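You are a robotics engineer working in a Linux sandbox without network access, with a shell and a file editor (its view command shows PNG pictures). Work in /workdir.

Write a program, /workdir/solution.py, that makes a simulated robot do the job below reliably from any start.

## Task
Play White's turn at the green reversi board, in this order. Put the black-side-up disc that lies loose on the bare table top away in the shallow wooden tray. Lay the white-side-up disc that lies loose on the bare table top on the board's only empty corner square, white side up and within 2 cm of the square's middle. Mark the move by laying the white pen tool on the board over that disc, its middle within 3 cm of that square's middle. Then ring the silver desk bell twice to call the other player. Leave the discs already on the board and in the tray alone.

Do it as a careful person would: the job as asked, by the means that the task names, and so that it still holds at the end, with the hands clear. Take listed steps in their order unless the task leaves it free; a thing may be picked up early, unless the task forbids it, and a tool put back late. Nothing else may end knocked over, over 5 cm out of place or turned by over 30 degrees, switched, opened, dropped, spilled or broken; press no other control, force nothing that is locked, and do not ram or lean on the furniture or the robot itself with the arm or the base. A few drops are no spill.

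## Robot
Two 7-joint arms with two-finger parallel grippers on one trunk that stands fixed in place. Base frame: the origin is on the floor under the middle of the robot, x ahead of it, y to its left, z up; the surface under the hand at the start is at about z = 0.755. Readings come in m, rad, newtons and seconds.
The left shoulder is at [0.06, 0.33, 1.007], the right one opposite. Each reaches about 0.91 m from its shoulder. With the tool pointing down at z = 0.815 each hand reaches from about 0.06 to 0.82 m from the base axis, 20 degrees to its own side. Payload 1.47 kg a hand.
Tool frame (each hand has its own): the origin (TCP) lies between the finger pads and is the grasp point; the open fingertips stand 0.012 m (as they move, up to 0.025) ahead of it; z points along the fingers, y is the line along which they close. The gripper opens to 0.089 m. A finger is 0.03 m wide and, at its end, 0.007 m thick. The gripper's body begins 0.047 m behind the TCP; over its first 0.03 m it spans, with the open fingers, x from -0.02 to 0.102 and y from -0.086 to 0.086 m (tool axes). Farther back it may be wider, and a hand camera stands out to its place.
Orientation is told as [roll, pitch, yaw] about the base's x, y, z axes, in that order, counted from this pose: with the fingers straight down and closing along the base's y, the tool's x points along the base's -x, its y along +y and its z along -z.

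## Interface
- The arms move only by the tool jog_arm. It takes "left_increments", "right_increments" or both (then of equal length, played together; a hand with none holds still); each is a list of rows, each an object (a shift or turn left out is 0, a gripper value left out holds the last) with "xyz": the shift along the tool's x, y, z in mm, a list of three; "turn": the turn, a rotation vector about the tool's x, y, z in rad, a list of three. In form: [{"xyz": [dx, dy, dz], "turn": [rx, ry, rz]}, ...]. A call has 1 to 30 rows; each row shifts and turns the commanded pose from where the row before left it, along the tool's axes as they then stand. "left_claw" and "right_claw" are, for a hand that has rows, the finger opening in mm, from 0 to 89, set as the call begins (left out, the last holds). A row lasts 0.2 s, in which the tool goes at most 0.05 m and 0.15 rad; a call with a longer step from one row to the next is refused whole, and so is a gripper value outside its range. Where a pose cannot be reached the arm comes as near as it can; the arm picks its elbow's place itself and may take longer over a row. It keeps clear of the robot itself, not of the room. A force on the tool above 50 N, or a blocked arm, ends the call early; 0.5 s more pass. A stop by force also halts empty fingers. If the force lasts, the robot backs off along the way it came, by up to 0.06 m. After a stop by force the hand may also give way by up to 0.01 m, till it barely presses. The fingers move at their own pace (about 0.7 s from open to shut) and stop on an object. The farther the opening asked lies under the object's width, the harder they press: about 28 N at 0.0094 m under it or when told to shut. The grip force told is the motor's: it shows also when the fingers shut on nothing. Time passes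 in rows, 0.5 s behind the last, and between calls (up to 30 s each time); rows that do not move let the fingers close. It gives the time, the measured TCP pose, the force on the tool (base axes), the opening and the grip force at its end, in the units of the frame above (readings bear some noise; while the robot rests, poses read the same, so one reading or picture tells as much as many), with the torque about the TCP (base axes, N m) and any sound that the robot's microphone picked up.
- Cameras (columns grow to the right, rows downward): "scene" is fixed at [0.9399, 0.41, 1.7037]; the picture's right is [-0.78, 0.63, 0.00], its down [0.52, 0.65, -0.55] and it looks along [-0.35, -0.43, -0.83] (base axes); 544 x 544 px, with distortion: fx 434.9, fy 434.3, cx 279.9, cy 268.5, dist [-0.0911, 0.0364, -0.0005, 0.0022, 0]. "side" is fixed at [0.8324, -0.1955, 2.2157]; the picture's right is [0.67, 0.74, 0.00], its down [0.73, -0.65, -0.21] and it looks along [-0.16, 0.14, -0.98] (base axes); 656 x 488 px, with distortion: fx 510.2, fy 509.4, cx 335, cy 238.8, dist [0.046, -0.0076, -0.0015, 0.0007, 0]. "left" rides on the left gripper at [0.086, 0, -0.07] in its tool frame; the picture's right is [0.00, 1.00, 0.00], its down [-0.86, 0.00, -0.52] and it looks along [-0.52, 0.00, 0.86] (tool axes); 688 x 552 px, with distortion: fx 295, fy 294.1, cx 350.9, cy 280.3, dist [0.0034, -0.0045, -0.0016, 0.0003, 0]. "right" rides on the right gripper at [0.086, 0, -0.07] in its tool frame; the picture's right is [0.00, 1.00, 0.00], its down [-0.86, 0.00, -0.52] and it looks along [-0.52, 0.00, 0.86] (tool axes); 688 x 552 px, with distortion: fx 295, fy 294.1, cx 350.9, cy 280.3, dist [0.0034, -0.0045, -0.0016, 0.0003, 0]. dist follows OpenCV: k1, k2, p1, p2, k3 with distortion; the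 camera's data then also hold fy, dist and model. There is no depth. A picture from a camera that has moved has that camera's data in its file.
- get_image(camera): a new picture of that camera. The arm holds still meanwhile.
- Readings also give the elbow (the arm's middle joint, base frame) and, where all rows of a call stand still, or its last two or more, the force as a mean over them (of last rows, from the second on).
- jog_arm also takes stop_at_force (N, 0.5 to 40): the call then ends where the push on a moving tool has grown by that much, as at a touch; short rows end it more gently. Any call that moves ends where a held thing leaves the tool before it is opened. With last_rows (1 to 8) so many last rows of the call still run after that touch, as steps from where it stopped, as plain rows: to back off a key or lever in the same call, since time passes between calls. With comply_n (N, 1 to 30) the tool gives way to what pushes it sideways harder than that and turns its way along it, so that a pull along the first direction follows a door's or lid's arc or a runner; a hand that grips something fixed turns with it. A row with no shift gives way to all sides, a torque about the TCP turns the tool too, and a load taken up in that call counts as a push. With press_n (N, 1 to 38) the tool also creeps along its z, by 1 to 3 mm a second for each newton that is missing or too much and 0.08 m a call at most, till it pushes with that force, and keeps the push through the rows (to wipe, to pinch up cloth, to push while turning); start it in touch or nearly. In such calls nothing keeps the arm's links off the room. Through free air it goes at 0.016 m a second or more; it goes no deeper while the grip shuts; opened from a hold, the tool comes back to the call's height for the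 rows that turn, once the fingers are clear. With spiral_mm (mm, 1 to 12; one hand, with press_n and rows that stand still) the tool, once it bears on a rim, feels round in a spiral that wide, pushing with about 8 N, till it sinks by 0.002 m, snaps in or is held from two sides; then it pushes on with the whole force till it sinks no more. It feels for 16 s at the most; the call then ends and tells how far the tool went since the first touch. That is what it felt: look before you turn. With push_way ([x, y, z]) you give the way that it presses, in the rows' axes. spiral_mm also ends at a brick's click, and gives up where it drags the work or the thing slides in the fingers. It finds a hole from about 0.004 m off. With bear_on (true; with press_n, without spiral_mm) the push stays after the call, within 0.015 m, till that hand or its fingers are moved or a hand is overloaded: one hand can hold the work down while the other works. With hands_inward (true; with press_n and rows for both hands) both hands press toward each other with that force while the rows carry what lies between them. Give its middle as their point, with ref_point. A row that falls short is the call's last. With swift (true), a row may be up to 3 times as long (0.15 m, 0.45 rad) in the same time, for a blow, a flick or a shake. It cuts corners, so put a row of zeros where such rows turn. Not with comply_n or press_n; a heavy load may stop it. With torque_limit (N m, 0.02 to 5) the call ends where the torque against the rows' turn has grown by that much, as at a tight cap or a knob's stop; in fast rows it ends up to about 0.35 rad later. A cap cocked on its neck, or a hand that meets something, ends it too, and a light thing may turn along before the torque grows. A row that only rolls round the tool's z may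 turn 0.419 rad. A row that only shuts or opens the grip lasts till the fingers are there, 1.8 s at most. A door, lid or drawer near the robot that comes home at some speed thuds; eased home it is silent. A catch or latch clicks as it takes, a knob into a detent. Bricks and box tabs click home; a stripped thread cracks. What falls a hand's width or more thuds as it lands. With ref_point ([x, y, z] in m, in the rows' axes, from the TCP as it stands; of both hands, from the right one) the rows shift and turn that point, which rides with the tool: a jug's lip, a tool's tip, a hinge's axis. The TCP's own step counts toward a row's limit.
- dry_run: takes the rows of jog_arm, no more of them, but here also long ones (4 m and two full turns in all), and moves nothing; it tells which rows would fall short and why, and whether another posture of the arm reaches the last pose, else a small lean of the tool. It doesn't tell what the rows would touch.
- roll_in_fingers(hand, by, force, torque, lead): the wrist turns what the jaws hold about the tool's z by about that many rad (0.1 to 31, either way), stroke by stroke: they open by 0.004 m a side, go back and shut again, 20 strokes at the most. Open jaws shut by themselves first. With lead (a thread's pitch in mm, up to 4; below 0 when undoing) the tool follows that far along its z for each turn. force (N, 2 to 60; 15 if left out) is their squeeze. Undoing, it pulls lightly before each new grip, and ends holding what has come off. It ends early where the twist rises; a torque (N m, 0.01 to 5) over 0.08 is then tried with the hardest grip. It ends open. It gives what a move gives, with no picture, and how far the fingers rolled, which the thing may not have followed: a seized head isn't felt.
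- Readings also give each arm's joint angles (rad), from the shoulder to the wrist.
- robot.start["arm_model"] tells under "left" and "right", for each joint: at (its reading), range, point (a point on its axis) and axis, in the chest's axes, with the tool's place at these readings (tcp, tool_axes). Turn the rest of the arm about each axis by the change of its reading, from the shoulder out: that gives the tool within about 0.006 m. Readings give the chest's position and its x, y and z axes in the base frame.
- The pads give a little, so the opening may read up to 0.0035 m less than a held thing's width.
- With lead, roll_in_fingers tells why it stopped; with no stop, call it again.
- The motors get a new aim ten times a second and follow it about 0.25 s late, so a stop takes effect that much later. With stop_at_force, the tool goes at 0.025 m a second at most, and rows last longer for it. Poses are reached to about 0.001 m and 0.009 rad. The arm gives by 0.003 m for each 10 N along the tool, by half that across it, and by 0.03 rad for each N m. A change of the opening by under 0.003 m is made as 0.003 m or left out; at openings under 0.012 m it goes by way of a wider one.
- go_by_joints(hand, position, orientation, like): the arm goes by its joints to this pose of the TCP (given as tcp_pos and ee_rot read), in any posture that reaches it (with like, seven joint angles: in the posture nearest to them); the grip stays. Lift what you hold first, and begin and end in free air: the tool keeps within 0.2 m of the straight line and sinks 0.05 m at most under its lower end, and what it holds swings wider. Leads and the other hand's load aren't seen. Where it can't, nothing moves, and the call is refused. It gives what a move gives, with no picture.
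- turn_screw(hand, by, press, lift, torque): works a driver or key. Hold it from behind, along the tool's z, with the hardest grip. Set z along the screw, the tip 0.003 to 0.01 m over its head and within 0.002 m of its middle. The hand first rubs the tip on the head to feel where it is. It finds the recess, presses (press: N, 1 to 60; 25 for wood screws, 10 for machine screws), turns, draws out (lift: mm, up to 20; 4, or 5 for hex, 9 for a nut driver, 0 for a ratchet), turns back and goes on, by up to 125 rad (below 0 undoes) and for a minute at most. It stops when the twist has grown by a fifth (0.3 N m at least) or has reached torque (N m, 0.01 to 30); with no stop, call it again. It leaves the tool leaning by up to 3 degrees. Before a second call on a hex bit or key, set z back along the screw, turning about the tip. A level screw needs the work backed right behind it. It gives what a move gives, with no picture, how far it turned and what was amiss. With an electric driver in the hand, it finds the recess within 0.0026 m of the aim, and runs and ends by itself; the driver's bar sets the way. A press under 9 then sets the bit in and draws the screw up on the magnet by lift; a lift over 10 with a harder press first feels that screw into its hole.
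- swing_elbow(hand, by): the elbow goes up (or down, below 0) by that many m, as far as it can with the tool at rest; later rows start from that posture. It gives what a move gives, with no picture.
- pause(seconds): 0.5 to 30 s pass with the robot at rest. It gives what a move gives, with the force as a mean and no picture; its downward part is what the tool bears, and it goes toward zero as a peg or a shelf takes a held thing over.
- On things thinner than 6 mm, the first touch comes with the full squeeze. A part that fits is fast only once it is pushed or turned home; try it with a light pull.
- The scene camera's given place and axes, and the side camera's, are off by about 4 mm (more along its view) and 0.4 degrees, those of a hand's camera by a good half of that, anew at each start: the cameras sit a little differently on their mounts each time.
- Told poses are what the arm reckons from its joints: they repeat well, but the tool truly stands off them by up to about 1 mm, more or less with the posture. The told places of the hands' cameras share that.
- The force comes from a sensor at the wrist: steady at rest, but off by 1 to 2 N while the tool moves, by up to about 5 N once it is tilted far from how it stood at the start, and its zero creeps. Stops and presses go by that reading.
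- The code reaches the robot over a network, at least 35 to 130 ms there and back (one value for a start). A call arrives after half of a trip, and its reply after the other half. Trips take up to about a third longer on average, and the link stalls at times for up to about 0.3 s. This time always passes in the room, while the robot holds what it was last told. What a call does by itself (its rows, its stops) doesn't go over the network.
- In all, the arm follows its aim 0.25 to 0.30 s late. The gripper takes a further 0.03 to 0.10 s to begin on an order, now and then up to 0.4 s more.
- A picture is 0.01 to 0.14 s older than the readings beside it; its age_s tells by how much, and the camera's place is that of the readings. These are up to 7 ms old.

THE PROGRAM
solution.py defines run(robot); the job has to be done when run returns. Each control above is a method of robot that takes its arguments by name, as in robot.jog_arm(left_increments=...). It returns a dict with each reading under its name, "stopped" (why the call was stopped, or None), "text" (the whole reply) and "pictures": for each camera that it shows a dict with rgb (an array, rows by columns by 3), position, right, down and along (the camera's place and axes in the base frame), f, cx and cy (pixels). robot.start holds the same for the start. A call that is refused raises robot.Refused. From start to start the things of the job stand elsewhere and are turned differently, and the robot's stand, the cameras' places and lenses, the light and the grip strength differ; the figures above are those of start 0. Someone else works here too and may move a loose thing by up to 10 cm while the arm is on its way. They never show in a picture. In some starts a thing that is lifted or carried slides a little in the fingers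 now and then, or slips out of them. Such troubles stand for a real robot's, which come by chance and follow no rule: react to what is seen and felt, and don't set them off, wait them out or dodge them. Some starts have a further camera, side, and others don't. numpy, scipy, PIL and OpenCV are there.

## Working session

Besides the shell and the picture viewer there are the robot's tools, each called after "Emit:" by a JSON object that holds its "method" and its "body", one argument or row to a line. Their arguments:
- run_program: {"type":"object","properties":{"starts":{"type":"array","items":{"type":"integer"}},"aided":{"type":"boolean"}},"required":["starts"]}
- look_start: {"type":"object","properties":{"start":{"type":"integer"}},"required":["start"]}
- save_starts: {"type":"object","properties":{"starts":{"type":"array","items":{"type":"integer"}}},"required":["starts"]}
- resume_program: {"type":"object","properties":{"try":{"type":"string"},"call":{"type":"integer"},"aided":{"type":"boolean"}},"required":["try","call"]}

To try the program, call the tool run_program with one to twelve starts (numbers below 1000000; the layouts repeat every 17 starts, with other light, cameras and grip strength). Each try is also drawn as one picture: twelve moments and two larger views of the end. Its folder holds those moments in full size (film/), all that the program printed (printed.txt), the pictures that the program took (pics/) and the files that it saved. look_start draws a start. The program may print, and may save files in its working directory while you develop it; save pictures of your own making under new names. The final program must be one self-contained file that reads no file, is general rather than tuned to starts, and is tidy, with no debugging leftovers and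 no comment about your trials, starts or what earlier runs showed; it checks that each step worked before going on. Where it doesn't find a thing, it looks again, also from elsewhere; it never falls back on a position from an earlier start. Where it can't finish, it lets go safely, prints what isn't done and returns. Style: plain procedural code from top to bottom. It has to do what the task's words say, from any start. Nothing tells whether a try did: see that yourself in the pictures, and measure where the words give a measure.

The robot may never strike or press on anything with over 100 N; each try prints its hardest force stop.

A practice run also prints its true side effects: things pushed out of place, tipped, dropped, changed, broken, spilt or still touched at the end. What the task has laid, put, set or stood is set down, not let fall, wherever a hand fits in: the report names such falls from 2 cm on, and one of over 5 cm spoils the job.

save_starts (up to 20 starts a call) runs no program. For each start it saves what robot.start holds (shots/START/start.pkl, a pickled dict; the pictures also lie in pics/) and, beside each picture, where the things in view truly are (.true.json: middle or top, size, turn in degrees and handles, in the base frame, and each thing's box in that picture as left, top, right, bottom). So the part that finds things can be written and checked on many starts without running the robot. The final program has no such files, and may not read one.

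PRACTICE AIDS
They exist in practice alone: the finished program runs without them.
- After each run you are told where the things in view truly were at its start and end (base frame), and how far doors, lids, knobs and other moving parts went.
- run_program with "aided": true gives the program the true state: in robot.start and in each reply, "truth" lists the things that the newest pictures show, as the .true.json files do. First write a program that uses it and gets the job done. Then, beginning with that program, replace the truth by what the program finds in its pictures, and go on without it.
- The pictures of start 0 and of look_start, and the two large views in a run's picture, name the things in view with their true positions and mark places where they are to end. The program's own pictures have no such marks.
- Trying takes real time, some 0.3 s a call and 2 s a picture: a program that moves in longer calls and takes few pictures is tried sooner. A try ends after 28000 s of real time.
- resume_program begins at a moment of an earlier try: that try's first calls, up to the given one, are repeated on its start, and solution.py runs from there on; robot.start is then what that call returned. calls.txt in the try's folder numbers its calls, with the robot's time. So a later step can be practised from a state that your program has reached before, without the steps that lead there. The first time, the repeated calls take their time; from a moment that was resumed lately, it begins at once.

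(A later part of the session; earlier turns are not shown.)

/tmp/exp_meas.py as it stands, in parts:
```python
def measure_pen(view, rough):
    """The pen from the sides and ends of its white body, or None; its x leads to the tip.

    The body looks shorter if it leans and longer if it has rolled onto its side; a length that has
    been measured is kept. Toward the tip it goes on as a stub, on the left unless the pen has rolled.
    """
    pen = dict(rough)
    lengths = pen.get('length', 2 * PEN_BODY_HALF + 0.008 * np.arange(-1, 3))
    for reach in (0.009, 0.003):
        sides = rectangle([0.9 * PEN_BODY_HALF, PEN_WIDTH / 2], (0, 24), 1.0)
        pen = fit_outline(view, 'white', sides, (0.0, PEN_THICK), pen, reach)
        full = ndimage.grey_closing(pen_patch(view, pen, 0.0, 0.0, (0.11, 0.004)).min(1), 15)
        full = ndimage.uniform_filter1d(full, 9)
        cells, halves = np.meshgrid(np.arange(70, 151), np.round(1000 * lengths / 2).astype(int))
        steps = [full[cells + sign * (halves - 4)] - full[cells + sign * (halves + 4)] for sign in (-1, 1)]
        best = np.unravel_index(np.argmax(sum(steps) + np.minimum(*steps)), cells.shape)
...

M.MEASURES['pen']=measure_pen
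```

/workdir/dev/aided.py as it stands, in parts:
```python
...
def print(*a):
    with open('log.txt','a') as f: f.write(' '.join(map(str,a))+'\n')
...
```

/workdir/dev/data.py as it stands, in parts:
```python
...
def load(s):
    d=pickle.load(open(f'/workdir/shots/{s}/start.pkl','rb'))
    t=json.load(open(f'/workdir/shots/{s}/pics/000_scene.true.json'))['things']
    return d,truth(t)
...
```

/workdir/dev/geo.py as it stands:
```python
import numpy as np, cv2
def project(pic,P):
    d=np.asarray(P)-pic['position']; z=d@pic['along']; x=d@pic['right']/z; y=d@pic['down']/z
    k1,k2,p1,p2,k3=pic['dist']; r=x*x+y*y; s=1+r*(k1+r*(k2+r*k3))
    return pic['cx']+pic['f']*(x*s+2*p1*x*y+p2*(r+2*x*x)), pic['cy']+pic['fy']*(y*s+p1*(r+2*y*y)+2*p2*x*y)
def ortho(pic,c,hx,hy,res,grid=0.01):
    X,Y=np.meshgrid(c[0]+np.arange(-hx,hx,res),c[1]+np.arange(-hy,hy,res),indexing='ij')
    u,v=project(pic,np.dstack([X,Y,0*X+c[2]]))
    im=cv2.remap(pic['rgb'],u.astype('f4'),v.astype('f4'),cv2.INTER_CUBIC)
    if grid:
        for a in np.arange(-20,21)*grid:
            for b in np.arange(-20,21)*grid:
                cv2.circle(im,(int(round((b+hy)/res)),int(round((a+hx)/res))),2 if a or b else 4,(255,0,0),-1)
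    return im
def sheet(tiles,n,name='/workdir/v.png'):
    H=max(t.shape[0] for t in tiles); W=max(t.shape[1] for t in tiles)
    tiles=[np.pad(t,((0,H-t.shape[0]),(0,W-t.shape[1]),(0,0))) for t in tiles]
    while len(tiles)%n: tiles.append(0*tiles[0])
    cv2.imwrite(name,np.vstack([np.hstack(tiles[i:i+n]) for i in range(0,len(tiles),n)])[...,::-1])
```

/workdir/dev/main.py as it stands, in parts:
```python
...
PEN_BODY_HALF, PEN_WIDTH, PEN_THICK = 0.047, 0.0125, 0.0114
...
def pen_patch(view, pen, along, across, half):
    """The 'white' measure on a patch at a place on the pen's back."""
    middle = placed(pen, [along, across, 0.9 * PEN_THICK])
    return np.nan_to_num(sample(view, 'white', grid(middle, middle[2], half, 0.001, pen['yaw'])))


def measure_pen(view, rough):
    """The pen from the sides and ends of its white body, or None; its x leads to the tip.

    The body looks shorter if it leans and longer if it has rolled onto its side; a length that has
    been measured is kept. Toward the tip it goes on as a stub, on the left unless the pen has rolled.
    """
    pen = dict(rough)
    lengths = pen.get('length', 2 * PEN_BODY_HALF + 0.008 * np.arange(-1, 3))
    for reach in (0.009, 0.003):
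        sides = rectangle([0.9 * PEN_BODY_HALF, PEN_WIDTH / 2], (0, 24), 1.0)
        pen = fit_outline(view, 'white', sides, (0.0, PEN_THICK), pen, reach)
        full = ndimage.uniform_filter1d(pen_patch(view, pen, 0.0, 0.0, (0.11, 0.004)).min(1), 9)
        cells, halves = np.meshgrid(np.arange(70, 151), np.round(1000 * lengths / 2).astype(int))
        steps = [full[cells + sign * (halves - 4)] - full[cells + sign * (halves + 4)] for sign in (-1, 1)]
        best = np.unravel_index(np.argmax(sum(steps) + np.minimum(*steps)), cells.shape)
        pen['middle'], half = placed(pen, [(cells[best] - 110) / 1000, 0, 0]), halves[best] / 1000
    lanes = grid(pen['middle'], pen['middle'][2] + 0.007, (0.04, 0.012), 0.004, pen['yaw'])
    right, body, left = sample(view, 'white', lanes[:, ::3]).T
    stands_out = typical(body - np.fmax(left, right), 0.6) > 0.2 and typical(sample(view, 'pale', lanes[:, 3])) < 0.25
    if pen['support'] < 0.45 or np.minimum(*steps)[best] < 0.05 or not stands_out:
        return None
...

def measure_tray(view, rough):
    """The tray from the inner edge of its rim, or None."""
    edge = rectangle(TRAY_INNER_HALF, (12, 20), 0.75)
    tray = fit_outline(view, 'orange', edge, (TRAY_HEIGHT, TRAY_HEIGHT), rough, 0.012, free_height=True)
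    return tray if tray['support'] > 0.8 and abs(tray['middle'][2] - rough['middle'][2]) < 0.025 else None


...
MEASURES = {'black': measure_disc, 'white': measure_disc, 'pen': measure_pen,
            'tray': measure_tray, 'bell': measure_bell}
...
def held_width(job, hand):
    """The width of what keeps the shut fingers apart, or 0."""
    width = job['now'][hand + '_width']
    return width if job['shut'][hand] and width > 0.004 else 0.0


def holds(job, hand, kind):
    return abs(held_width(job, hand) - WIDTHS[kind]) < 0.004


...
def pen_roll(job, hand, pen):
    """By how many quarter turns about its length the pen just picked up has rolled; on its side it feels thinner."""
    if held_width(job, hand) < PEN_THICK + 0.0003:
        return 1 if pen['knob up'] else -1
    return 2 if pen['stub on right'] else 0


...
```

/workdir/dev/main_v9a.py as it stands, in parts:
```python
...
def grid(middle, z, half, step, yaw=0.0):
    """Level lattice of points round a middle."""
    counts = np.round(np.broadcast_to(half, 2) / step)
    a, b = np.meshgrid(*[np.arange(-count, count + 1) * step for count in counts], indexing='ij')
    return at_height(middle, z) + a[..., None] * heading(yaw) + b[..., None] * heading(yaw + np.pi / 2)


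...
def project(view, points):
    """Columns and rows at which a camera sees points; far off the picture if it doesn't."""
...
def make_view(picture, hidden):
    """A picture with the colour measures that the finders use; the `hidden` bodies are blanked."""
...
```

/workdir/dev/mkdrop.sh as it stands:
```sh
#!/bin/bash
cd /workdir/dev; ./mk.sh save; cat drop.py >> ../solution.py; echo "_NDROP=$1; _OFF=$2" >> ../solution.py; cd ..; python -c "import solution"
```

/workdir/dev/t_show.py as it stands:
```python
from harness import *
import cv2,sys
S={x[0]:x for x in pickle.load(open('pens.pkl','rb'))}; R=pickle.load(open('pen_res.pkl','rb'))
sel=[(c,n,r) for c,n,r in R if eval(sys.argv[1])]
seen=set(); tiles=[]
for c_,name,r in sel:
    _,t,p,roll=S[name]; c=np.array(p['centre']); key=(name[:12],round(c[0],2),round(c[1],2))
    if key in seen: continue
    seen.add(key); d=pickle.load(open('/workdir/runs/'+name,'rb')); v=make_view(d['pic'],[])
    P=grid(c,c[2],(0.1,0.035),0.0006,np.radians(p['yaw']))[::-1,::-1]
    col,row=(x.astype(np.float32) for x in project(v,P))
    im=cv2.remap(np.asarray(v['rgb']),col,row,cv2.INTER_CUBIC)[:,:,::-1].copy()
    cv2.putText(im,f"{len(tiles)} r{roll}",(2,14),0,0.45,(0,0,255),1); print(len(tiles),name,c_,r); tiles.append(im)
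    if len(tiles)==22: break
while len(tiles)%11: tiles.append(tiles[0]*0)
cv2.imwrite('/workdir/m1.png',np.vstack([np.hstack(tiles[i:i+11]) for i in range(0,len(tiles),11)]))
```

```bash
cd /workdir/dev && python - <<'E'
import pickle
R=pickle.load(open('pen_res.pkl','rb'))
for c,n,r in R:
    if n.startswith('039_start176') and c[0]==1: print(n[13:],r[:4],end=' | ')
E
python t_show.py "n.startswith('039_start176') and c[0]==1 and (n.endswith('p52_x_right.pkl'))" ; python - <<'E'
import sys; sys.path.insert(0,'/workdir/dev')
from harness import *
import cv2
tiles=[]
for k in (51,54,55,60,69,73,75):
    d=pickle.load(open(f'/workdir/runs/039_start176/p{k}_x_right.pkl','rb')); v=make_view(d['pic'],[])
    p=[x for x in d['truth'] if x['name']=='pen tool'][0]; c=np.array(p['centre'])
    P=grid(c,0.7244+0.01,(0.11,0.035),0.0005,np.radians(p['yaw']))[::-1,::-1]
    col,row=(x.astype(np.float32) for x in project(v,P))
    tiles.append(cv2.remap(np.asarray(v['rgb']),col,row,cv2.INTER_CUBIC)[:,:,::-1].copy())
cv2.imwrite('/workdir/m1.png',np.hstack(tiles))
E
```

```text
p51_x_right.pkl (-1, -3, -2, 'Lk110') | p52_x_right.pkl (0, -4, -2, 'Lk110') | p53_x_right.pkl (35, 0, 1, 'L-86') | p54_x_right.pkl (34, 0, 0, 'L-86') | p55_x_right.pkl (33, 0, 0, 'L-86') | p56_x_right.pkl (34, 0, 0, 'L-86') | p57_x_right.pkl (35, 0, 1, 'L-86') | p58_x_right.pkl (34, 0, 0, 'L-86') | p59_x_right.pkl (34, 0, 1, 'L-86') | p60_x_right.pkl (34, -1, 0, 'L-86') | p61_x_right.pkl (-3, 0, 1, 'Lk110') | p62_x_right.pkl (-2, 0, 1, 'Lk110') | p63_x_right.pkl (-3, 0, 1, 'Lk110') | p64_x_right.pkl (-2, 1, 0, 'Lk110') | p65_x_right.pkl (35, 0, 0, 'L-86') | p66_x_right.pkl (34, 0, 1, 'L-86') | p67_x_right.pkl (34, 0, 1, 'L-86') | p68_x_right.pkl (34, 0, 1, 'L-86') | p69_x_right.pkl (-2, 0, 1, 'Lk110') | p70_x_right.pkl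 (-2, 0, 0, 'Lk110') | p71_x_right.pkl (-3, 0, 0, 'Lk110') | p72_x_right.pkl (-3, 0, 1, 'Lk110') | p73_x_right.pkl (35, 0, 0, 'L-86') | p74_x_right.pkl (26, 0, -179, 'L-86') | p75_x_right.pkl (35, 0, 1, 'L-86') | p76_x_right.pkl (35, 0, 1, 'L-86') | p77_x_right.pkl (34, 0, 1, 'L-86') | p78_x_right.pkl (-2, 0, 1, 'Lk110') | p79_x_right.pkl (-3, 0, 1, 'Lk110') | p80_x_right.pkl (-2, 0, 0, 'Lk110') | 0 039_start176/p52_x_right.pkl (1, 'lean') (0, -4, -2, 'Lk110', None)
```

View /workdir/m1.png

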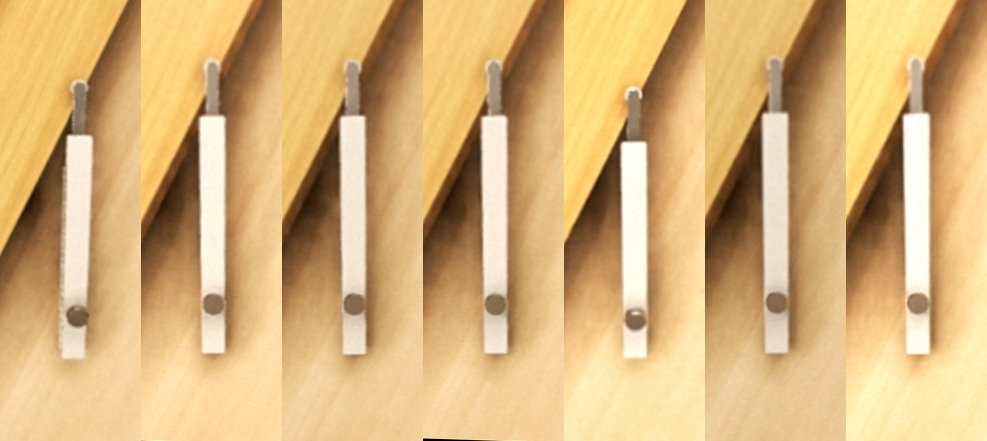

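```bash
cd /workdir/dev && for cfg in "13 4" "13 5" "1 4"; do set -- $cfg; python - <<E
s=open('main.py').read()
src=s[s.index("def measure_pen"):s.index("def measure_tray")]
old="        full = ndimage.uniform_filter1d(pen_patch(view, pen, 0.0, 0.0, (0.11, 0.004)).min(1), 9)\n"
assert old in src
new="        full = ndimage.grey_closing(pen_patch(view, pen, 0.0, 0.0, (0.11, 0.004)).min(1), $1)\n        full = ndimage.uniform_filter1d(full, 9)\n"
open('/tmp/exp_meas.py','w').write(src.replace(old,new).replace('np.arange(-1, 3)','np.arange(-1, $2)')+"\nM.MEASURES['pen']=measure_pen\n")
E
echo closing $cfg; python t_pen2.py /tmp/exp_meas.py 2>&1 | tail -7; done
```

```text
closing 13 4
(0, 'flat') 323 none 0 flip 0 off 0 along med/max 1.0 6 roll {'L-94': 321, 'L-102': 2}
(0, 'lean') 177 none 3 flip 0 off 1 along med/max 3.0 13 roll {'L-86': 108, 'L-102': 24, 'L-94': 31, 'Lk102': 3, 'Lk86': 1, 'L-110': 1, 'Lk94': 5}
(1, 'flat') 11 none 0 flip 0 off 0 along med/max 2.0 3 roll {'Lk94': 1, 'Lk102': 5, 'Lk110': 4, 'Rk110': 1}
(1, 'lean') 50 none 0 flip 0 off 0 along med/max 2.0 6 roll {'Lk110': 16, 'Lk102': 7, 'Rk110': 9, 'Rk102': 1, 'Lk118': 17}
(2, 'flat') 7 none 0 flip 0 off 0 along med/max -1.0 2 roll {'R-94': 7}
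(3, 'flat') 26 none 0 flip 0 off 2 along med/max -2.0 7 roll {'L-110': 7, 'L-94': 3, 'R-94': 2, 'R-110': 3, 'R-102': 1, 'L-118': 7, 'L-102': 1}
(3, 'lean') 6 none 0 flip 0 off 0 along med/max 1.0 3 roll {'L-86': 2, 'L-110': 3, 'L-102': 1}
closing 13 5
(0, 'flat') 323 none 0 flip 0 off 1 along med/max 1.0 6 roll {'L-94': 320, 'L-102': 2}
(0, 'lean') 177 none 3 flip 0 off 1 along med/max 3.0 13 roll {'L-86': 108, 'L-102': 24, 'L-94': 31, 'Lk102': 3, 'Lk86': 1, 'L-110': 1, 'Lk94': 5}
(1, 'flat') 11 none 0 flip 0 off 0 along med/max 2.0 3 roll {'Lk94': 1, 'Lk102': 5, 'Lk110': 4, 'Rk110': 1}
(1, 'lean') 50 none 0 flip 0 off 0 along med/max 2.0 6 roll {'Lk110': 16, 'Lk102': 7, 'Rk110': 9, 'Rk102': 1, 'Lk118': 17}
(2, 'flat') 7 none 0 flip 0 off 0 along med/max -1.0 2 roll {'R-94': 7}
(3, 'flat') 26 none 0 flip 0 off 2 along med/max -2.0 7 roll {'L-110': 7, 'L-94': 3, 'R-94': 2, 'R-110': 3, 'R-102': 1, 'L-118': 7, 'L-102': 1}
(3, 'lean') 6 none 0 flip 0 off 0 along med/max 1.0 3 roll {'L-86': 2, 'L-110': 3, 'L-102': 1}
closing 1 4
(0, 'flat') 323 none 0 flip 0 off 0 along med/max 1.0 6 roll {'L-94': 320, 'L-102': 3}
(0, 'lean') 177 none 2 flip 0 off 0 along med/max 3.0 13 roll {'L-86': 104, 'L-102': 21, 'L-94': 40, 'Lk94': 5, 'L-110': 5}
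(1, 'flat') 11 none 0 flip 0 off 0 along med/max 3.0 4 roll {'Lk94': 1, 'Lk102': 5, 'Lk110': 4, 'Rk110': 1}
(1, 'lean') 50 none 0 flip 13 off 0 along med/max 2.0 6 roll {'Lk110': 3, 'Lk102': 7, 'Rk110': 9, 'Rk102': 1, 'Lk118': 17}
(2, 'flat') 7 none 0 flip 0 off 0 along med/max 0.0 2 roll {'R-94': 7}
(3, 'flat') 26 none 0 flip 0 off 2 along med/max -2.0 7 roll {'L-110': 7, 'L-94': 3, 'R-94': 2, 'R-110': 3, 'R-102': 1, 'L-118': 7, 'L-102': 1}
(3, 'lean') 6 none 0 flip 0 off 0 along med/max 0.5 3 roll {'L-86': 2, 'L-110': 3, 'L-102': 1}
```

```bash
cd /workdir/dev && python - <<'E'
s=open('main.py').read()
def rep(a,b):
    global s
    assert s.count(a)==1,a
    s=s.replace(a,b)
rep("        full = ndimage.uniform_filter1d(pen_patch(view, pen, 0.0, 0.0, (0.11, 0.004)).min(1), 9)\n",
"        full = pen_patch(view, pen, 0.0, 0.0, (0.11, 0.004)).min(1)\n        full = ndimage.uniform_filter1d(ndimage.grey_closing(full, 13), 9)  # the dark knob is bridged\n")
rep("np.arange(-1, 3))","np.arange(-1, 4))")
rep("WIDTHS[kind]) < 0.004","WIDTHS[kind]) < 0.005")
rep('''    """By how many quarter turns about its length the pen just picked up has rolled; on its side it feels thinner."""
    if held_width(job, hand) < PEN_THICK + 0.0003:
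''','''    """By how many quarter turns about its length the pen just picked up has rolled.

    It feels thinner if it lay on its side, and thicker if it leaned on an edge.
    """
    if not PEN_THICK + 0.0003 < held_width(job, hand) < PEN_WIDTH + 0.002:
''')
open('main.py','w').write(s)
E
python t_pen2.py; python t_still.py | head -20; python t_fp.py | tail -5; awk 'length>120' main.py; ./mkdrop.sh "{'black':0,'white':0,'pen':1}" "{'pen':(-0.09,-0.01)}"
```

```text
(0, 'flat') 323 none 0 flip 0 off 0 along med/max 1.0 6 roll {'L-94': 321, 'L-102': 2}
(0, 'lean') 177 none 3 flip 0 off 1 along med/max 3.0 13 roll {'L-86': 108, 'L-102': 24, 'L-94': 31, 'Lk102': 3, 'Lk86': 1, 'L-110': 1, 'Lk94': 5}
(1, 'flat') 11 none 0 flip 0 off 0 along med/max 2.0 3 roll {'Lk94': 1, 'Lk102': 5, 'Lk110': 4, 'Rk110': 1}
(1, 'lean') 50 none 0 flip 0 off 0 along med/max 2.0 6 roll {'Lk110': 16, 'Lk102': 7, 'Rk110': 9, 'Rk102': 1, 'Lk118': 17}
(2, 'flat') 7 none 0 flip 0 off 0 along med/max -1.0 2 roll {'R-94': 7}
(3, 'flat') 26 none 0 flip 0 off 2 along med/max -2.0 7 roll {'L-110': 7, 'L-94': 3, 'R-94': 2, 'R-110': 3, 'R-102': 1, 'L-118': 7, 'L-102': 1}
(3, 'lean') 6 none 0 flip 0 off 0 along med/max 1.0 3 roll {'L-86': 2, 'L-110': 3, 'L-102': 1}
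('flat', np.False_, False, False) 3
('flat', np.True_, np.True_, np.True_) 207
('lean', np.True_, np.False_, np.False_) 15
('lean', np.True_, False, np.True_) 18
('lean', np.True_, np.True_, False) 1
('lean', np.True_, np.True_, np.True_) 4
('rolled', np.True_, False, np.False_) 6
('rolled', np.True_, False, np.True_) 7
('rolled', np.True_, np.True_, False) 3
('rolled', np.True_, np.True_, np.True_) 5
('024_start140', 131, 94, np.True_, [4, 5], None)
('024_start140', 132, 94, np.True_, [4, 5], None)
('024_start143', 78, 90, np.True_, None, [-16, 0])
('025_start139', 56, 90, np.True_, None, [-11, 0])
('025_start140', 53, 90, np.True_, None, None)
('025_start140', 61, 90, np.True_, None, None)
('025_start144', 143, 90, np.True_, [-7, 2], [-9, 0])
('025_start144', 144, 90, np.True_, None, None)
('039_start178', 46, 46, np.True_, None, None)
('039_start179', 51, 13, np.True_, [4, 2], None)Traceback (most recent call last):
  File "/workdir/dev/t_fp.py", line 26, in <module>
    runs=[r[14:] for r in sorted(glob.glob('/workdir/runs/'+sys.argv[1]))]
                                                            ~~~~~~~~^^^
IndexError: list index out of range
```

```bash
cd /workdir/dev && sed -n 1,40p t_fp.py | cut -c1-170; time python t_fp.py '03[4-9]*' | tail -8
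```

```text
from harness import *
from geo import sheet,ortho
from multiprocessing import Pool
kinds=sys.argv[2:] or ['black','white','pen','tray','bell']
def one(run):
    rng=np.random.default_rng(1); out=[]
    for f,d,t in pics(run):
        if d['cam'] not in('left','right') or not 0.98<d['pic']['position'][2]<1.04: continue
        tcp=np.array(d['reading'][d['cam']+'_tcp_pos']); v=make_view(d['pic'],bodies(d['reading']))
        for kind in kinds:
            th=true_thing(t,kind); job=make_job(t)
            job['gripped']=True
            if kind=='black' and t['white'][2]>0.77 or kind=='white' and apart(t['pen'],t['white'])<0.04: continue
            if kind=='pen' and t['white'][2]>0.77: job['board']['empty'][7,7]=False
            if kind=='black': job['tray']['discs']=job['tray']['discs']
            hit=False
            if kind in('black','white') and t['white_t'] not in(0,None): continue
            for c in spot(kind,[v],*search_area(job,kind,tcp+rng.uniform(-.01,.01,3),0.2))[:4]:
                m=MEASURES[kind](v,c)
                if m is None or abs(m['middle'][2]-level_of(job,m))>0.025: continue
                if apart(m['middle'],th['middle'])<0.012: hit=hit or m['support']
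                else: out.append(('FP',kind,f,m['support'],m['middle'],ortho(d['pic'],m['middle']+[0,0,.006],.075,.075,.001,0)))
            if apart(th['middle'],tcp)<0.07: out.append(('TP' if hit else 'MISS',kind+('+' if th['middle'][2]>Z+.003 else ''),f,hit,th['middle'],ortho(d['pic'],th['middle
    return out
if __name__=='__main__':
    runs=[r[14:] for r in sorted(glob.glob('/workdir/runs/'+sys.argv[1]))]
    with Pool(2) as p: R=sum(p.map(one,runs),[])
    for key in sorted({r[:2] for r in R}):
        a=np.array([r[3] for r in R if r[:2]==key],float); print(key,len(a),np.quantile(a,[0,.05,.5,1]).round(2))
    bad=sorted([r for r in R if r[0]!='TP' or r[3]<0.72 and r[1]!='bell'],key=lambda r:r[0]); T=[]
    for r in bad[:60]:
        im=r[5].copy(); cv2.putText(im,f'{r[0]} {r[1]} {r[3]:.2f}',(2,12),0,.4,(255,0,0)); cv2.putText(im,r[2][2:3]+r[2][9:16],(2,145),0,.4,(255,0,0)); T.append(im)
    T and sheet(T,10)
('TP', 'bell') 40 [0.67 0.69 0.72 1.  ]
('TP', 'black') 81 [1. 1. 1. 1.]
('TP', 'black+') 18 [0.85 0.85 0.89 0.92]
('TP', 'pen') 297 [0.5 1.  1.  1. ]
('TP', 'pen+') 199 [0.54 0.62 0.96 1.  ]
('TP', 'tray') 69 [1. 1. 1. 1.]
('TP', 'white') 152 [1. 1. 1. 1.]
('TP', 'white+') 18 [1. 1. 1. 1.]
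real	1m40.299s
user	3m13.548s
sys	0m1.345s
```

Emit:
{"method": "run_program", "body": {
  "starts": [176,178,180,181,182,183,184,185],
  "aided": true
}}

```text
start 176: the program ran to its end; ended at 209 s after 150 calls; force stops 0; side effects: none; picture: runs/040_start176/film.png
truly, at the start (base frame, m): reversi disc middle [0.377, 0.124, 0.728], turned 132.0 degrees; disc tray top [0.595, 0.15, 0.729], turned -90.0 degrees; reversi disc middle [0.44, 0.0, 0.728], turned -90.0 degrees; board square a eight top [0.653, -0.103, 0.778], turned -90.0 degrees; pen tool middle [0.323, -0.063, 0.73], turned -90.0 degrees; reversi board middle [0.8, -0.25, 0.769], turned -90.0 degrees; bell plunger middle [0.79, 0.12, 0.783], slid to -0.0 (shut 0.0, open 0.005); reversi disc middle [0.579, 0.15, 0.733], turned -40.0 degrees; reversi disc middle [0.652, -0.189, 0.781], turned 78.0 degrees; reversi disc middle [0.651, -0.228, 0.781], turned -171.0 degrees; disc tray middle [0.595, 0.15, 0.733], turned -90.0 degrees; reversi disc middle [0.613, 0.2, 0.733], turned -90.0 degrees; reversi disc middle [0.654, -0.271, 0.781], turned -60.0 degrees; reversi disc middle [0.612, 0.1, 0.733], turned 10.0 degrees; reversi disc middle [0.693, -0.187, 0.781], turned -70.0 degrees; reversi disc middle [0.695, -0.143, 0.781], turned 179.0 degrees
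truly, at the end (base frame, m): reversi disc middle [0.618, 0.15, 0.733], turned 132.0 degrees; disc tray top [0.595, 0.15, 0.729], turned -90.0 degrees; reversi disc middle [0.658, -0.102, 0.781], turned -90.0 degrees; board square a eight top [0.653, -0.103, 0.778], turned -90.0 degrees; pen tool middle [0.644, -0.097, 0.79], turned 4.0 degrees; reversi board middle [0.8, -0.25, 0.769], turned -90.0 degrees; bell plunger middle [0.792, 0.119, 0.783], slid to -0.0 (shut 0.0, open 0.005); hand gel cap middle [0.558, -0.63, 0.805], turned -70.0 degrees; hand gel bottle middle [0.558, -0.63, 0.764], turned -70.0 degrees; tablet middle [0.658, -0.657, 0.801], turned -118.0 degrees; reversi disc middle [0.655, -0.399, 0.781], turned 88.0 degrees; reversi disc middle [0.653, -0.354, 0.781], turned 51.0 degrees; tablet stand middle [0.658, -0.657, 0.775], turned -118.0 degrees; reversi disc middle [0.651, -0.313, 0.781], turned -23.0 degrees; reversi disc middle [0.696, -0.4, 0.781], turned -77.0 degrees; black clock key middle [0.402, -0.896, 0.779], slid to -0.0 (shut 0.0, open 0.004)
truly, parts that move: bell plunger slides from 0 (shut) to 5 (open) mm: -0 at the start, -0 to 4.9 on the way, -0 at the end; black clock key slides from 0 (shut) to 4 (open) mm: -0 at the start, -0 to -0 on the way, -0 at the end; zero key slides from 0 (shut) to 2 (open) mm: -0 at the start, -0 to -0 on the way, -0 at the end; count key slides from 0 (shut) to 3 (open) mm: -0 at the start, -0 to -0 on the way, -0 at the end
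White's turn is played.

start 178: the program ran to its end; ended at 208 s after 157 calls; force stops 0; side effects: none; picture: runs/040_start178/film.png
truly, at the start (base frame, m): reversi disc middle [0.353, 0.021, 0.728], turned -146.0 degrees; disc tray top [0.545, 0.1, 0.729], turned -90.0 degrees; reversi disc middle [0.415, -0.051, 0.728], turned -136.0 degrees; board square a eight top [0.603, -0.153, 0.778], turned -90.0 degrees; pen tool middle [0.338, -0.113, 0.73], turned -90.0 degrees; reversi board middle [0.75, -0.3, 0.769], turned -90.0 degrees; bell plunger middle [0.74, 0.07, 0.783], slid to -0.0 (shut 0.0, open 0.005); reversi disc middle [0.602, -0.239, 0.781], turned 78.0 degrees; reversi disc middle [0.529, 0.1, 0.733], turned -40.0 degrees; reversi disc middle [0.601, -0.278, 0.781], turned -171.0 degrees; reversi disc middle [0.563, 0.15, 0.733], turned -90.0 degrees; disc tray middle [0.545, 0.1, 0.733], turned -90.0 degrees; reversi disc middle [0.645, -0.193, 0.781], turned 179.0 degrees; reversi disc middle [0.643, -0.237, 0.781], turned -70.0 degrees; reversi disc middle [0.604, -0.321, 0.781], turned -60.0 degrees; reversi disc middle [0.644, -0.28, 0.781], turned 41.0 degrees
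truly, at the end (base frame, m): reversi disc middle [0.568, 0.099, 0.733], turned -145.0 degrees; disc tray top [0.545, 0.1, 0.729], turned -90.0 degrees; reversi disc middle [0.609, -0.156, 0.781], turned -149.0 degrees; board square a eight top [0.603, -0.153, 0.778], turned -90.0 degrees; pen tool middle [0.597, -0.148, 0.79], turned -1.0 degrees; reversi board middle [0.75, -0.3, 0.769], turned -90.0 degrees; bell plunger middle [0.741, 0.07, 0.783], slid to -0.0 (shut 0.0, open 0.005); hand gel cap middle [0.508, -0.68, 0.805], turned -70.0 degrees; hand gel bottle middle [0.508, -0.68, 0.764], turned -70.0 degrees; reversi disc middle [0.605, -0.449, 0.781], turned 88.0 degrees; reversi disc middle [0.603, -0.404, 0.781], turned 51.0 degrees; reversi disc middle [0.601, -0.363, 0.781], turned -23.0 degrees; reversi disc middle [0.646, -0.45, 0.781], turned -77.0 degrees; tablet middle [0.608, -0.707, 0.801], turned -118.0 degrees; reversi disc middle [0.645, -0.407, 0.781], turned 14.0 degrees; reversi disc middle [0.604, -0.321, 0.781], turned -60.0 degrees
truly, parts that move: bell plunger slides from 0 (shut) to 5 (open) mm: -0 at the start, -0 to 4.9 on the way, -0 at the end; zero key slides from 0 (shut) to 2 (open) mm: -0 at the start, -0 to -0 on the way, -0 at the end; count key slides from 0 (shut) to 3 (open) mm: -0 at the start, -0 to -0 on the way, -0 at the end
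White's turn is played.

start 180: the program ran to its end; ended at 213 s after 152 calls; force stops 0; side effects: none; picture: runs/040_start180/film.png
truly, at the start (base frame, m): reversi disc middle [0.381, 0.132, 0.728], turned 2.0 degrees; disc tray top [0.545, 0.15, 0.729], turned -90.0 degrees; reversi disc middle [0.448, 0.031, 0.728], turned 123.0 degrees; board square a eight top [0.603, -0.103, 0.778], turned -90.0 degrees; pen tool middle [0.276, -0.07, 0.73], turned -90.0 degrees; reversi board middle [0.75, -0.25, 0.769], turned -90.0 degrees; bell plunger middle [0.74, 0.12, 0.783], slid to -0.0 (shut 0.0, open 0.005); reversi disc middle [0.602, -0.189, 0.781], turned 78.0 degrees; reversi disc middle [0.601, -0.228, 0.781], turned -171.0 degrees; reversi disc middle [0.645, -0.143, 0.781], turned 179.0 degrees; reversi disc middle [0.643, -0.187, 0.781], turned -70.0 degrees; reversi disc middle [0.604, -0.271, 0.781], turned -60.0 degrees; reversi disc middle [0.644, -0.23, 0.781], turned 41.0 degrees; reversi disc middle [0.687, -0.186, 0.781], turned 142.0 degrees; reversi disc middle [0.645, -0.269, 0.781], turned 115.0 degrees; reversi disc middle [0.601, -0.313, 0.781], turned -23.0 degrees
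truly, at the end (base frame, m): reversi disc middle [0.568, 0.151, 0.733], turned -2.0 degrees; disc tray top [0.545, 0.15, 0.729], turned -90.0 degrees; reversi disc middle [0.612, -0.104, 0.781], turned 123.0 degrees; board square a eight top [0.603, -0.103, 0.778], turned -90.0 degrees; pen tool middle [0.595, -0.095, 0.79], turned 1.0 degrees; reversi board middle [0.75, -0.25, 0.769], turned -90.0 degrees; bell plunger middle [0.74, 0.12, 0.783], slid to -0.0 (shut 0.0, open 0.005); hand gel cap middle [0.508, -0.63, 0.805], turned -70.0 degrees; hand gel bottle middle [0.508, -0.63, 0.764], turned -70.0 degrees; tablet middle [0.608, -0.657, 0.801], turned -118.0 degrees; reversi disc middle [0.605, -0.399, 0.781], turned 88.0 degrees; reversi disc middle [0.603, -0.354, 0.781], turned 51.0 degrees; tablet stand middle [0.608, -0.657, 0.775], turned -118.0 degrees; reversi disc middle [0.646, -0.4, 0.781], turned -77.0 degrees; reversi disc middle [0.601, -0.313, 0.781], turned -23.0 degrees; reversi disc middle [0.645, -0.357, 0.781], turned 14.0 degrees
truly, parts that move: bell plunger slides from 0 (shut) to 5 (open) mm: -0 at the start, -0 to 4.8 on the way, -0 at the end; count key slides from 0 (shut) to 3 (open) mm: -0 at the start, -0 to -0 on the way, -0 at the end; zero key slides from 0 (shut) to 2 (open) mm: -0 at the start, -0 to -0 on the way, -0 at the end
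White's turn is played.

start 181: the program ran to its end; ended at 285 s after 199 calls; force stops 0; side effects: none; picture: runs/040_start181/film.png
truly, at the start (base frame, m): reversi disc middle [0.416, 0.129, 0.728], turned -177.0 degrees; disc tray top [0.545, 0.15, 0.729], turned -90.0 degrees; reversi disc middle [0.394, -0.019, 0.728], turned 109.0 degrees; board square a eight top [0.603, -0.103, 0.778], turned -90.0 degrees; pen tool middle [0.277, -0.058, 0.73], turned -90.0 degrees; reversi board middle [0.75, -0.25, 0.769], turned -90.0 degrees; bell plunger middle [0.74, 0.12, 0.783], slid to -0.0 (shut 0.0, open 0.005); reversi disc middle [0.602, -0.189, 0.781], turned 78.0 degrees; reversi disc middle [0.601, -0.228, 0.781], turned -171.0 degrees; reversi disc middle [0.645, -0.143, 0.781], turned 179.0 degrees; reversi disc middle [0.643, -0.186, 0.781], turned -70.0 degrees; reversi disc middle [0.604, -0.27, 0.781], turned -60.0 degrees; reversi disc middle [0.644, -0.23, 0.781], turned 41.0 degrees; reversi disc middle [0.687, -0.186, 0.781], turned 142.0 degrees; reversi disc middle [0.645, -0.269, 0.781], turned 115.0 degrees; reversi disc middle [0.601, -0.313, 0.781], turned -23.0 degrees
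truly, at the end (base frame, m): reversi disc middle [0.567, 0.149, 0.733], turned -176.0 degrees; disc tray top [0.545, 0.15, 0.729], turned -90.0 degrees; reversi disc middle [0.608, -0.104, 0.781], turned 109.0 degrees; board square a eight top [0.603, -0.103, 0.778], turned -90.0 degrees; pen tool middle [0.597, -0.099, 0.79], turned 0.0 degrees; reversi board middle [0.75, -0.25, 0.769], turned -90.0 degrees; bell plunger middle [0.74, 0.12, 0.783], slid to -0.0 (shut 0.0, open 0.005); hand gel cap middle [0.508, -0.63, 0.805], turned -70.0 degrees; hand gel bottle middle [0.508, -0.63, 0.764], turned -70.0 degrees; tablet middle [0.608, -0.656, 0.801], turned -118.0 degrees; reversi disc middle [0.605, -0.399, 0.781], turned 88.0 degrees; reversi disc middle [0.604, -0.354, 0.781], turned 51.0 degrees; tablet stand middle [0.609, -0.657, 0.775], turned -118.0 degrees; reversi disc middle [0.646, -0.399, 0.781], turned -77.0 degrees; reversi disc middle [0.601, -0.313, 0.781], turned -23.0 degrees; reversi disc middle [0.645, -0.357, 0.781], turned 14.0 degrees
truly, parts that move: bell plunger slides from 0 (shut) to 5 (open) mm: -0 at the start, -0 to 4.8 on the way, -0 at the end; zero key slides from 0 (shut) to 2 (open) mm: -0 at the start, -0 to -0 on the way, -0 at the end; count key slides from 0 (shut) to 3 (open) mm: -0 at the start, -0 to -0 on the way, -0 at the end
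White's turn is played.

start 182: the program ran to its end; ended at 203 s after 145 calls; force stops 0; side effects: none; picture: runs/040_start182/film.png
truly, at the start (base frame, m): reversi disc middle [0.41, 0.133, 0.728], turned 93.0 degrees; disc tray top [0.545, 0.15, 0.729], turned -90.0 degrees; reversi disc middle [0.392, -0.026, 0.728], turned 124.0 degrees; board square a eight top [0.603, -0.103, 0.778], turned -90.0 degrees; pen tool middle [0.286, -0.061, 0.73], turned -90.0 degrees; reversi board middle [0.75, -0.25, 0.769], turned -90.0 degrees; bell plunger middle [0.74, 0.12, 0.783], slid to -0.0 (shut 0.0, open 0.005); reversi disc middle [0.602, -0.189, 0.781], turned 78.0 degrees; reversi disc middle [0.643, -0.187, 0.781], turned -70.0 degrees; reversi disc middle [0.601, -0.228, 0.781], turned -171.0 degrees; reversi disc middle [0.645, -0.143, 0.781], turned 179.0 degrees; reversi disc middle [0.644, -0.23, 0.781], turned 41.0 degrees; reversi disc middle [0.604, -0.271, 0.781], turned -60.0 degrees; reversi disc middle [0.687, -0.186, 0.781], turned 142.0 degrees; reversi disc middle [0.645, -0.269, 0.781], turned 115.0 degrees; reversi disc middle [0.691, -0.228, 0.781], turned -144.0 degrees
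truly, at the end (base frame, m): reversi disc middle [0.567, 0.149, 0.733], turned 93.0 degrees; disc tray top [0.545, 0.15, 0.729], turned -90.0 degrees; reversi disc middle [0.609, -0.104, 0.781], turned 124.0 degrees; board square a eight top [0.603, -0.103, 0.778], turned -90.0 degrees; pen tool middle [0.598, -0.101, 0.79], turned 0.0 degrees; reversi board middle [0.75, -0.25, 0.769], turned -90.0 degrees; bell plunger middle [0.74, 0.12, 0.783], slid to -0.0 (shut 0.0, open 0.005); hand gel cap middle [0.508, -0.63, 0.805], turned -70.0 degrees; hand gel bottle middle [0.508, -0.63, 0.764], turned -70.0 degrees; tablet middle [0.608, -0.657, 0.801], turned -118.0 degrees; reversi disc middle [0.605, -0.399, 0.781], turned 88.0 degrees; reversi disc middle [0.603, -0.354, 0.781], turned 51.0 degrees; tablet stand middle [0.608, -0.657, 0.775], turned -118.0 degrees; reversi disc middle [0.646, -0.4, 0.781], turned -77.0 degrees; reversi disc middle [0.601, -0.313, 0.781], turned -23.0 degrees; reversi disc middle [0.645, -0.357, 0.781], turned 14.0 degrees
truly, parts that move: bell plunger slides from 0 (shut) to 5 (open) mm: -0 at the start, -0 to 4.7 on the way, -0 at the end; zero key slides from 0 (shut) to 2 (open) mm: -0 at the start, -0 to -0 on the way, -0 at the end; count key slides from 0 (shut) to 3 (open) mm: -0 at the start, -0 to -0 on the way, -0 at the end
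White's turn is played.

start 183: the program ran to its end; ended at 211 s after 148 calls; force stops 0; side effects: none; picture: runs/040_start183/film.png
truly, at the start (base frame, m): reversi disc middle [0.412, 0.117, 0.728], turned 152.0 degrees; disc tray top [0.595, 0.15, 0.729], turned -90.0 degrees; reversi disc middle [0.496, 0.047, 0.728], turned 53.0 degrees; board square a eight top [0.653, -0.103, 0.778], turned -90.0 degrees; pen tool middle [0.384, -0.057, 0.73], turned -90.0 degrees; reversi board middle [0.8, -0.25, 0.769], turned -90.0 degrees; bell plunger middle [0.79, 0.12, 0.783], slid to -0.0 (shut 0.0, open 0.005); reversi disc middle [0.579, 0.15, 0.733], turned -40.0 degrees; reversi disc middle [0.613, 0.2, 0.733], turned -90.0 degrees; disc tray middle [0.595, 0.15, 0.733], turned -90.0 degrees; reversi disc middle [0.652, -0.189, 0.781], turned 78.0 degrees; reversi disc middle [0.612, 0.1, 0.733], turned 10.0 degrees; reversi disc middle [0.651, -0.228, 0.781], turned -171.0 degrees; reversi disc middle [0.695, -0.143, 0.781], turned 179.0 degrees; reversi disc middle [0.693, -0.186, 0.781], turned -70.0 degrees; reversi disc middle [0.654, -0.27, 0.781], turned -60.0 degrees
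truly, at the end (base frame, m): reversi disc middle [0.617, 0.15, 0.733], turned 152.0 degrees; disc tray top [0.595, 0.15, 0.729], turned -90.0 degrees; reversi disc middle [0.66, -0.106, 0.781], turned 53.0 degrees; board square a eight top [0.653, -0.103, 0.778], turned -90.0 degrees; pen tool middle [0.647, -0.098, 0.79], turned 8.0 degrees; reversi board middle [0.8, -0.25, 0.769], turned -90.0 degrees; bell plunger middle [0.791, 0.12, 0.783], slid to -0.0 (shut 0.0, open 0.005); hand gel cap middle [0.558, -0.63, 0.805], turned -70.0 degrees; hand gel bottle middle [0.558, -0.63, 0.764], turned -70.0 degrees; tablet middle [0.658, -0.656, 0.801], turned -118.0 degrees; reversi disc middle [0.655, -0.399, 0.781], turned 88.0 degrees; reversi disc middle [0.654, -0.354, 0.781], turned 51.0 degrees; tablet stand middle [0.659, -0.657, 0.775], turned -118.0 degrees; reversi disc middle [0.651, -0.313, 0.781], turned -23.0 degrees; reversi disc middle [0.696, -0.399, 0.781], turned -77.0 degrees; black clock key middle [0.402, -0.896, 0.779], slid to -0.0 (shut 0.0, open 0.004)
truly, parts that move: bell plunger slides from 0 (shut) to 5 (open) mm: -0 at the start, -0 to 4.8 on the way, -0 at the end; black clock key slides from 0 (shut) to 4 (open) mm: -0 at the start, -0 to -0 on the way, -0 at the end; zero key slides from 0 (shut) to 2 (open) mm: -0 at the start, -0 to -0 on the way, -0 at the end; count key slides from 0 (shut) to 3 (open) mm: -0 at the start, -0 to -0 on the way, -0 at the end
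White's turn is played.

start 184: the program ran to its end; ended at 208 s after 154 calls; force stops 0; side effects: pen tool was let fall 2 cm into its place; picture: runs/040_start184/film.png
truly, at the start (base frame, m): reversi disc middle [0.435, 0.081, 0.728], turned 73.0 degrees; disc tray top [0.595, 0.1, 0.729], turned -90.0 degrees; reversi disc middle [0.449, -0.041, 0.728], turned 92.0 degrees; board square a eight top [0.653, -0.153, 0.778], turned -90.0 degrees; pen tool middle [0.402, -0.115, 0.73], turned -90.0 degrees; reversi board middle [0.8, -0.3, 0.769], turned -90.0 degrees; bell plunger middle [0.79, 0.07, 0.783], slid to -0.0 (shut 0.0, open 0.005); reversi disc middle [0.652, -0.239, 0.781], turned 78.0 degrees; reversi disc middle [0.651, -0.278, 0.781], turned -171.0 degrees; reversi disc middle [0.654, -0.321, 0.781], turned -60.0 degrees; reversi disc middle [0.693, -0.237, 0.781], turned -70.0 degrees; reversi disc middle [0.695, -0.193, 0.781], turned 179.0 degrees; reversi disc middle [0.694, -0.28, 0.781], turned 41.0 degrees; reversi disc middle [0.695, -0.319, 0.781], turned 115.0 degrees; reversi disc middle [0.651, -0.363, 0.781], turned -23.0 degrees; reversi disc middle [0.737, -0.236, 0.781], turned 142.0 degrees
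truly, at the end (base frame, m): reversi disc middle [0.618, 0.102, 0.733], turned 73.0 degrees; disc tray top [0.595, 0.1, 0.729], turned -90.0 degrees; reversi disc middle [0.661, -0.153, 0.781], turned 93.0 degrees; board square a eight top [0.653, -0.153, 0.778], turned -90.0 degrees; pen tool middle [0.644, -0.152, 0.79], turned 0.0 degrees; reversi board middle [0.8, -0.3, 0.769], turned -90.0 degrees; bell plunger middle [0.792, 0.069, 0.783], slid to -0.0 (shut 0.0, open 0.005); hand gel cap middle [0.558, -0.68, 0.805], turned -70.0 degrees; hand gel bottle middle [0.558, -0.68, 0.764], turned -70.0 degrees; reversi disc middle [0.655, -0.449, 0.781], turned 88.0 degrees; reversi disc middle [0.653, -0.404, 0.781], turned 51.0 degrees; reversi disc middle [0.651, -0.363, 0.781], turned -23.0 degrees; tablet middle [0.658, -0.707, 0.801], turned -118.0 degrees; reversi disc middle [0.696, -0.45, 0.781], turned -77.0 degrees; reversi disc middle [0.654, -0.321, 0.781], turned -60.0 degrees; reversi disc middle [0.695, -0.407, 0.781], turned 14.0 degrees
truly, parts that move: bell plunger slides from 0 (shut) to 5 (open) mm: -0 at the start, -0 to 5 on the way, -0 at the end; zero key slides from 0 (shut) to 2 (open) mm: -0 at the start, -0 to -0 on the way, -0 at the end; count key slides from 0 (shut) to 3 (open) mm: -0 at the start, -0 to -0 on the way, -0 at the end
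White's turn is played.

start 185: the program ran to its end; ended at 211 s after 151 calls; force stops 0; side effects: none; picture: runs/040_start185/film.png
truly, at the start (base frame, m): reversi disc middle [0.313, 0.09, 0.728], turned -119.0 degrees; disc tray top [0.545, 0.15, 0.729], turned -90.0 degrees; reversi disc middle [0.41, 0.001, 0.728], turned 116.0 degrees; board square a eight top [0.603, -0.103, 0.778], turned -90.0 degrees; pen tool middle [0.294, -0.071, 0.73], turned -90.0 degrees; reversi board middle [0.75, -0.25, 0.769], turned -90.0 degrees; bell plunger middle [0.74, 0.12, 0.783], slid to -0.0 (shut 0.0, open 0.005); reversi disc middle [0.602, -0.189, 0.781], turned 78.0 degrees; reversi disc middle [0.601, -0.228, 0.781], turned -171.0 degrees; reversi disc middle [0.604, -0.271, 0.781], turned -60.0 degrees; reversi disc middle [0.645, -0.143, 0.781], turned 179.0 degrees; reversi disc middle [0.643, -0.187, 0.781], turned -70.0 degrees; reversi disc middle [0.644, -0.23, 0.781], turned 41.0 degrees; reversi disc middle [0.601, -0.313, 0.781], turned -23.0 degrees; reversi disc middle [0.645, -0.269, 0.781], turned 115.0 degrees; reversi disc middle [0.687, -0.186, 0.781], turned 142.0 degrees
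truly, at the end (base frame, m): reversi disc middle [0.567, 0.149, 0.733], turned -119.0 degrees; disc tray top [0.545, 0.15, 0.729], turned -90.0 degrees; reversi disc middle [0.608, -0.103, 0.781], turned 116.0 degrees; board square a eight top [0.603, -0.103, 0.778], turned -90.0 degrees; pen tool middle [0.594, -0.102, 0.79], turned 0.0 degrees; reversi board middle [0.75, -0.25, 0.769], turned -90.0 degrees; bell plunger middle [0.741, 0.12, 0.783], slid to -0.0 (shut 0.0, open 0.005); hand gel cap middle [0.508, -0.63, 0.805], turned -70.0 degrees; hand gel bottle middle [0.508, -0.63, 0.764], turned -70.0 degrees; tablet middle [0.608, -0.657, 0.801], turned -118.0 degrees; reversi disc middle [0.605, -0.399, 0.781], turned 88.0 degrees; reversi disc middle [0.603, -0.354, 0.781], turned 51.0 degrees; tablet stand middle [0.608, -0.657, 0.775], turned -118.0 degrees; reversi disc middle [0.646, -0.4, 0.781], turned -77.0 degrees; reversi disc middle [0.601, -0.313, 0.781], turned -23.0 degrees; reversi disc middle [0.645, -0.357, 0.781], turned 14.0 degrees
truly, parts that move: bell plunger slides from 0 (shut) to 5 (open) mm: -0 at the start, -0 to 4.7 on the way, -0 at the end; zero key slides from 0 (shut) to 2 (open) mm: -0 at the start, -0 to -0 on the way, -0 at the end; count key slides from 0 (shut) to 3 (open) mm: -0 at the start, -0 to -0 on the way, -0 at the end
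White's turn is played.
```

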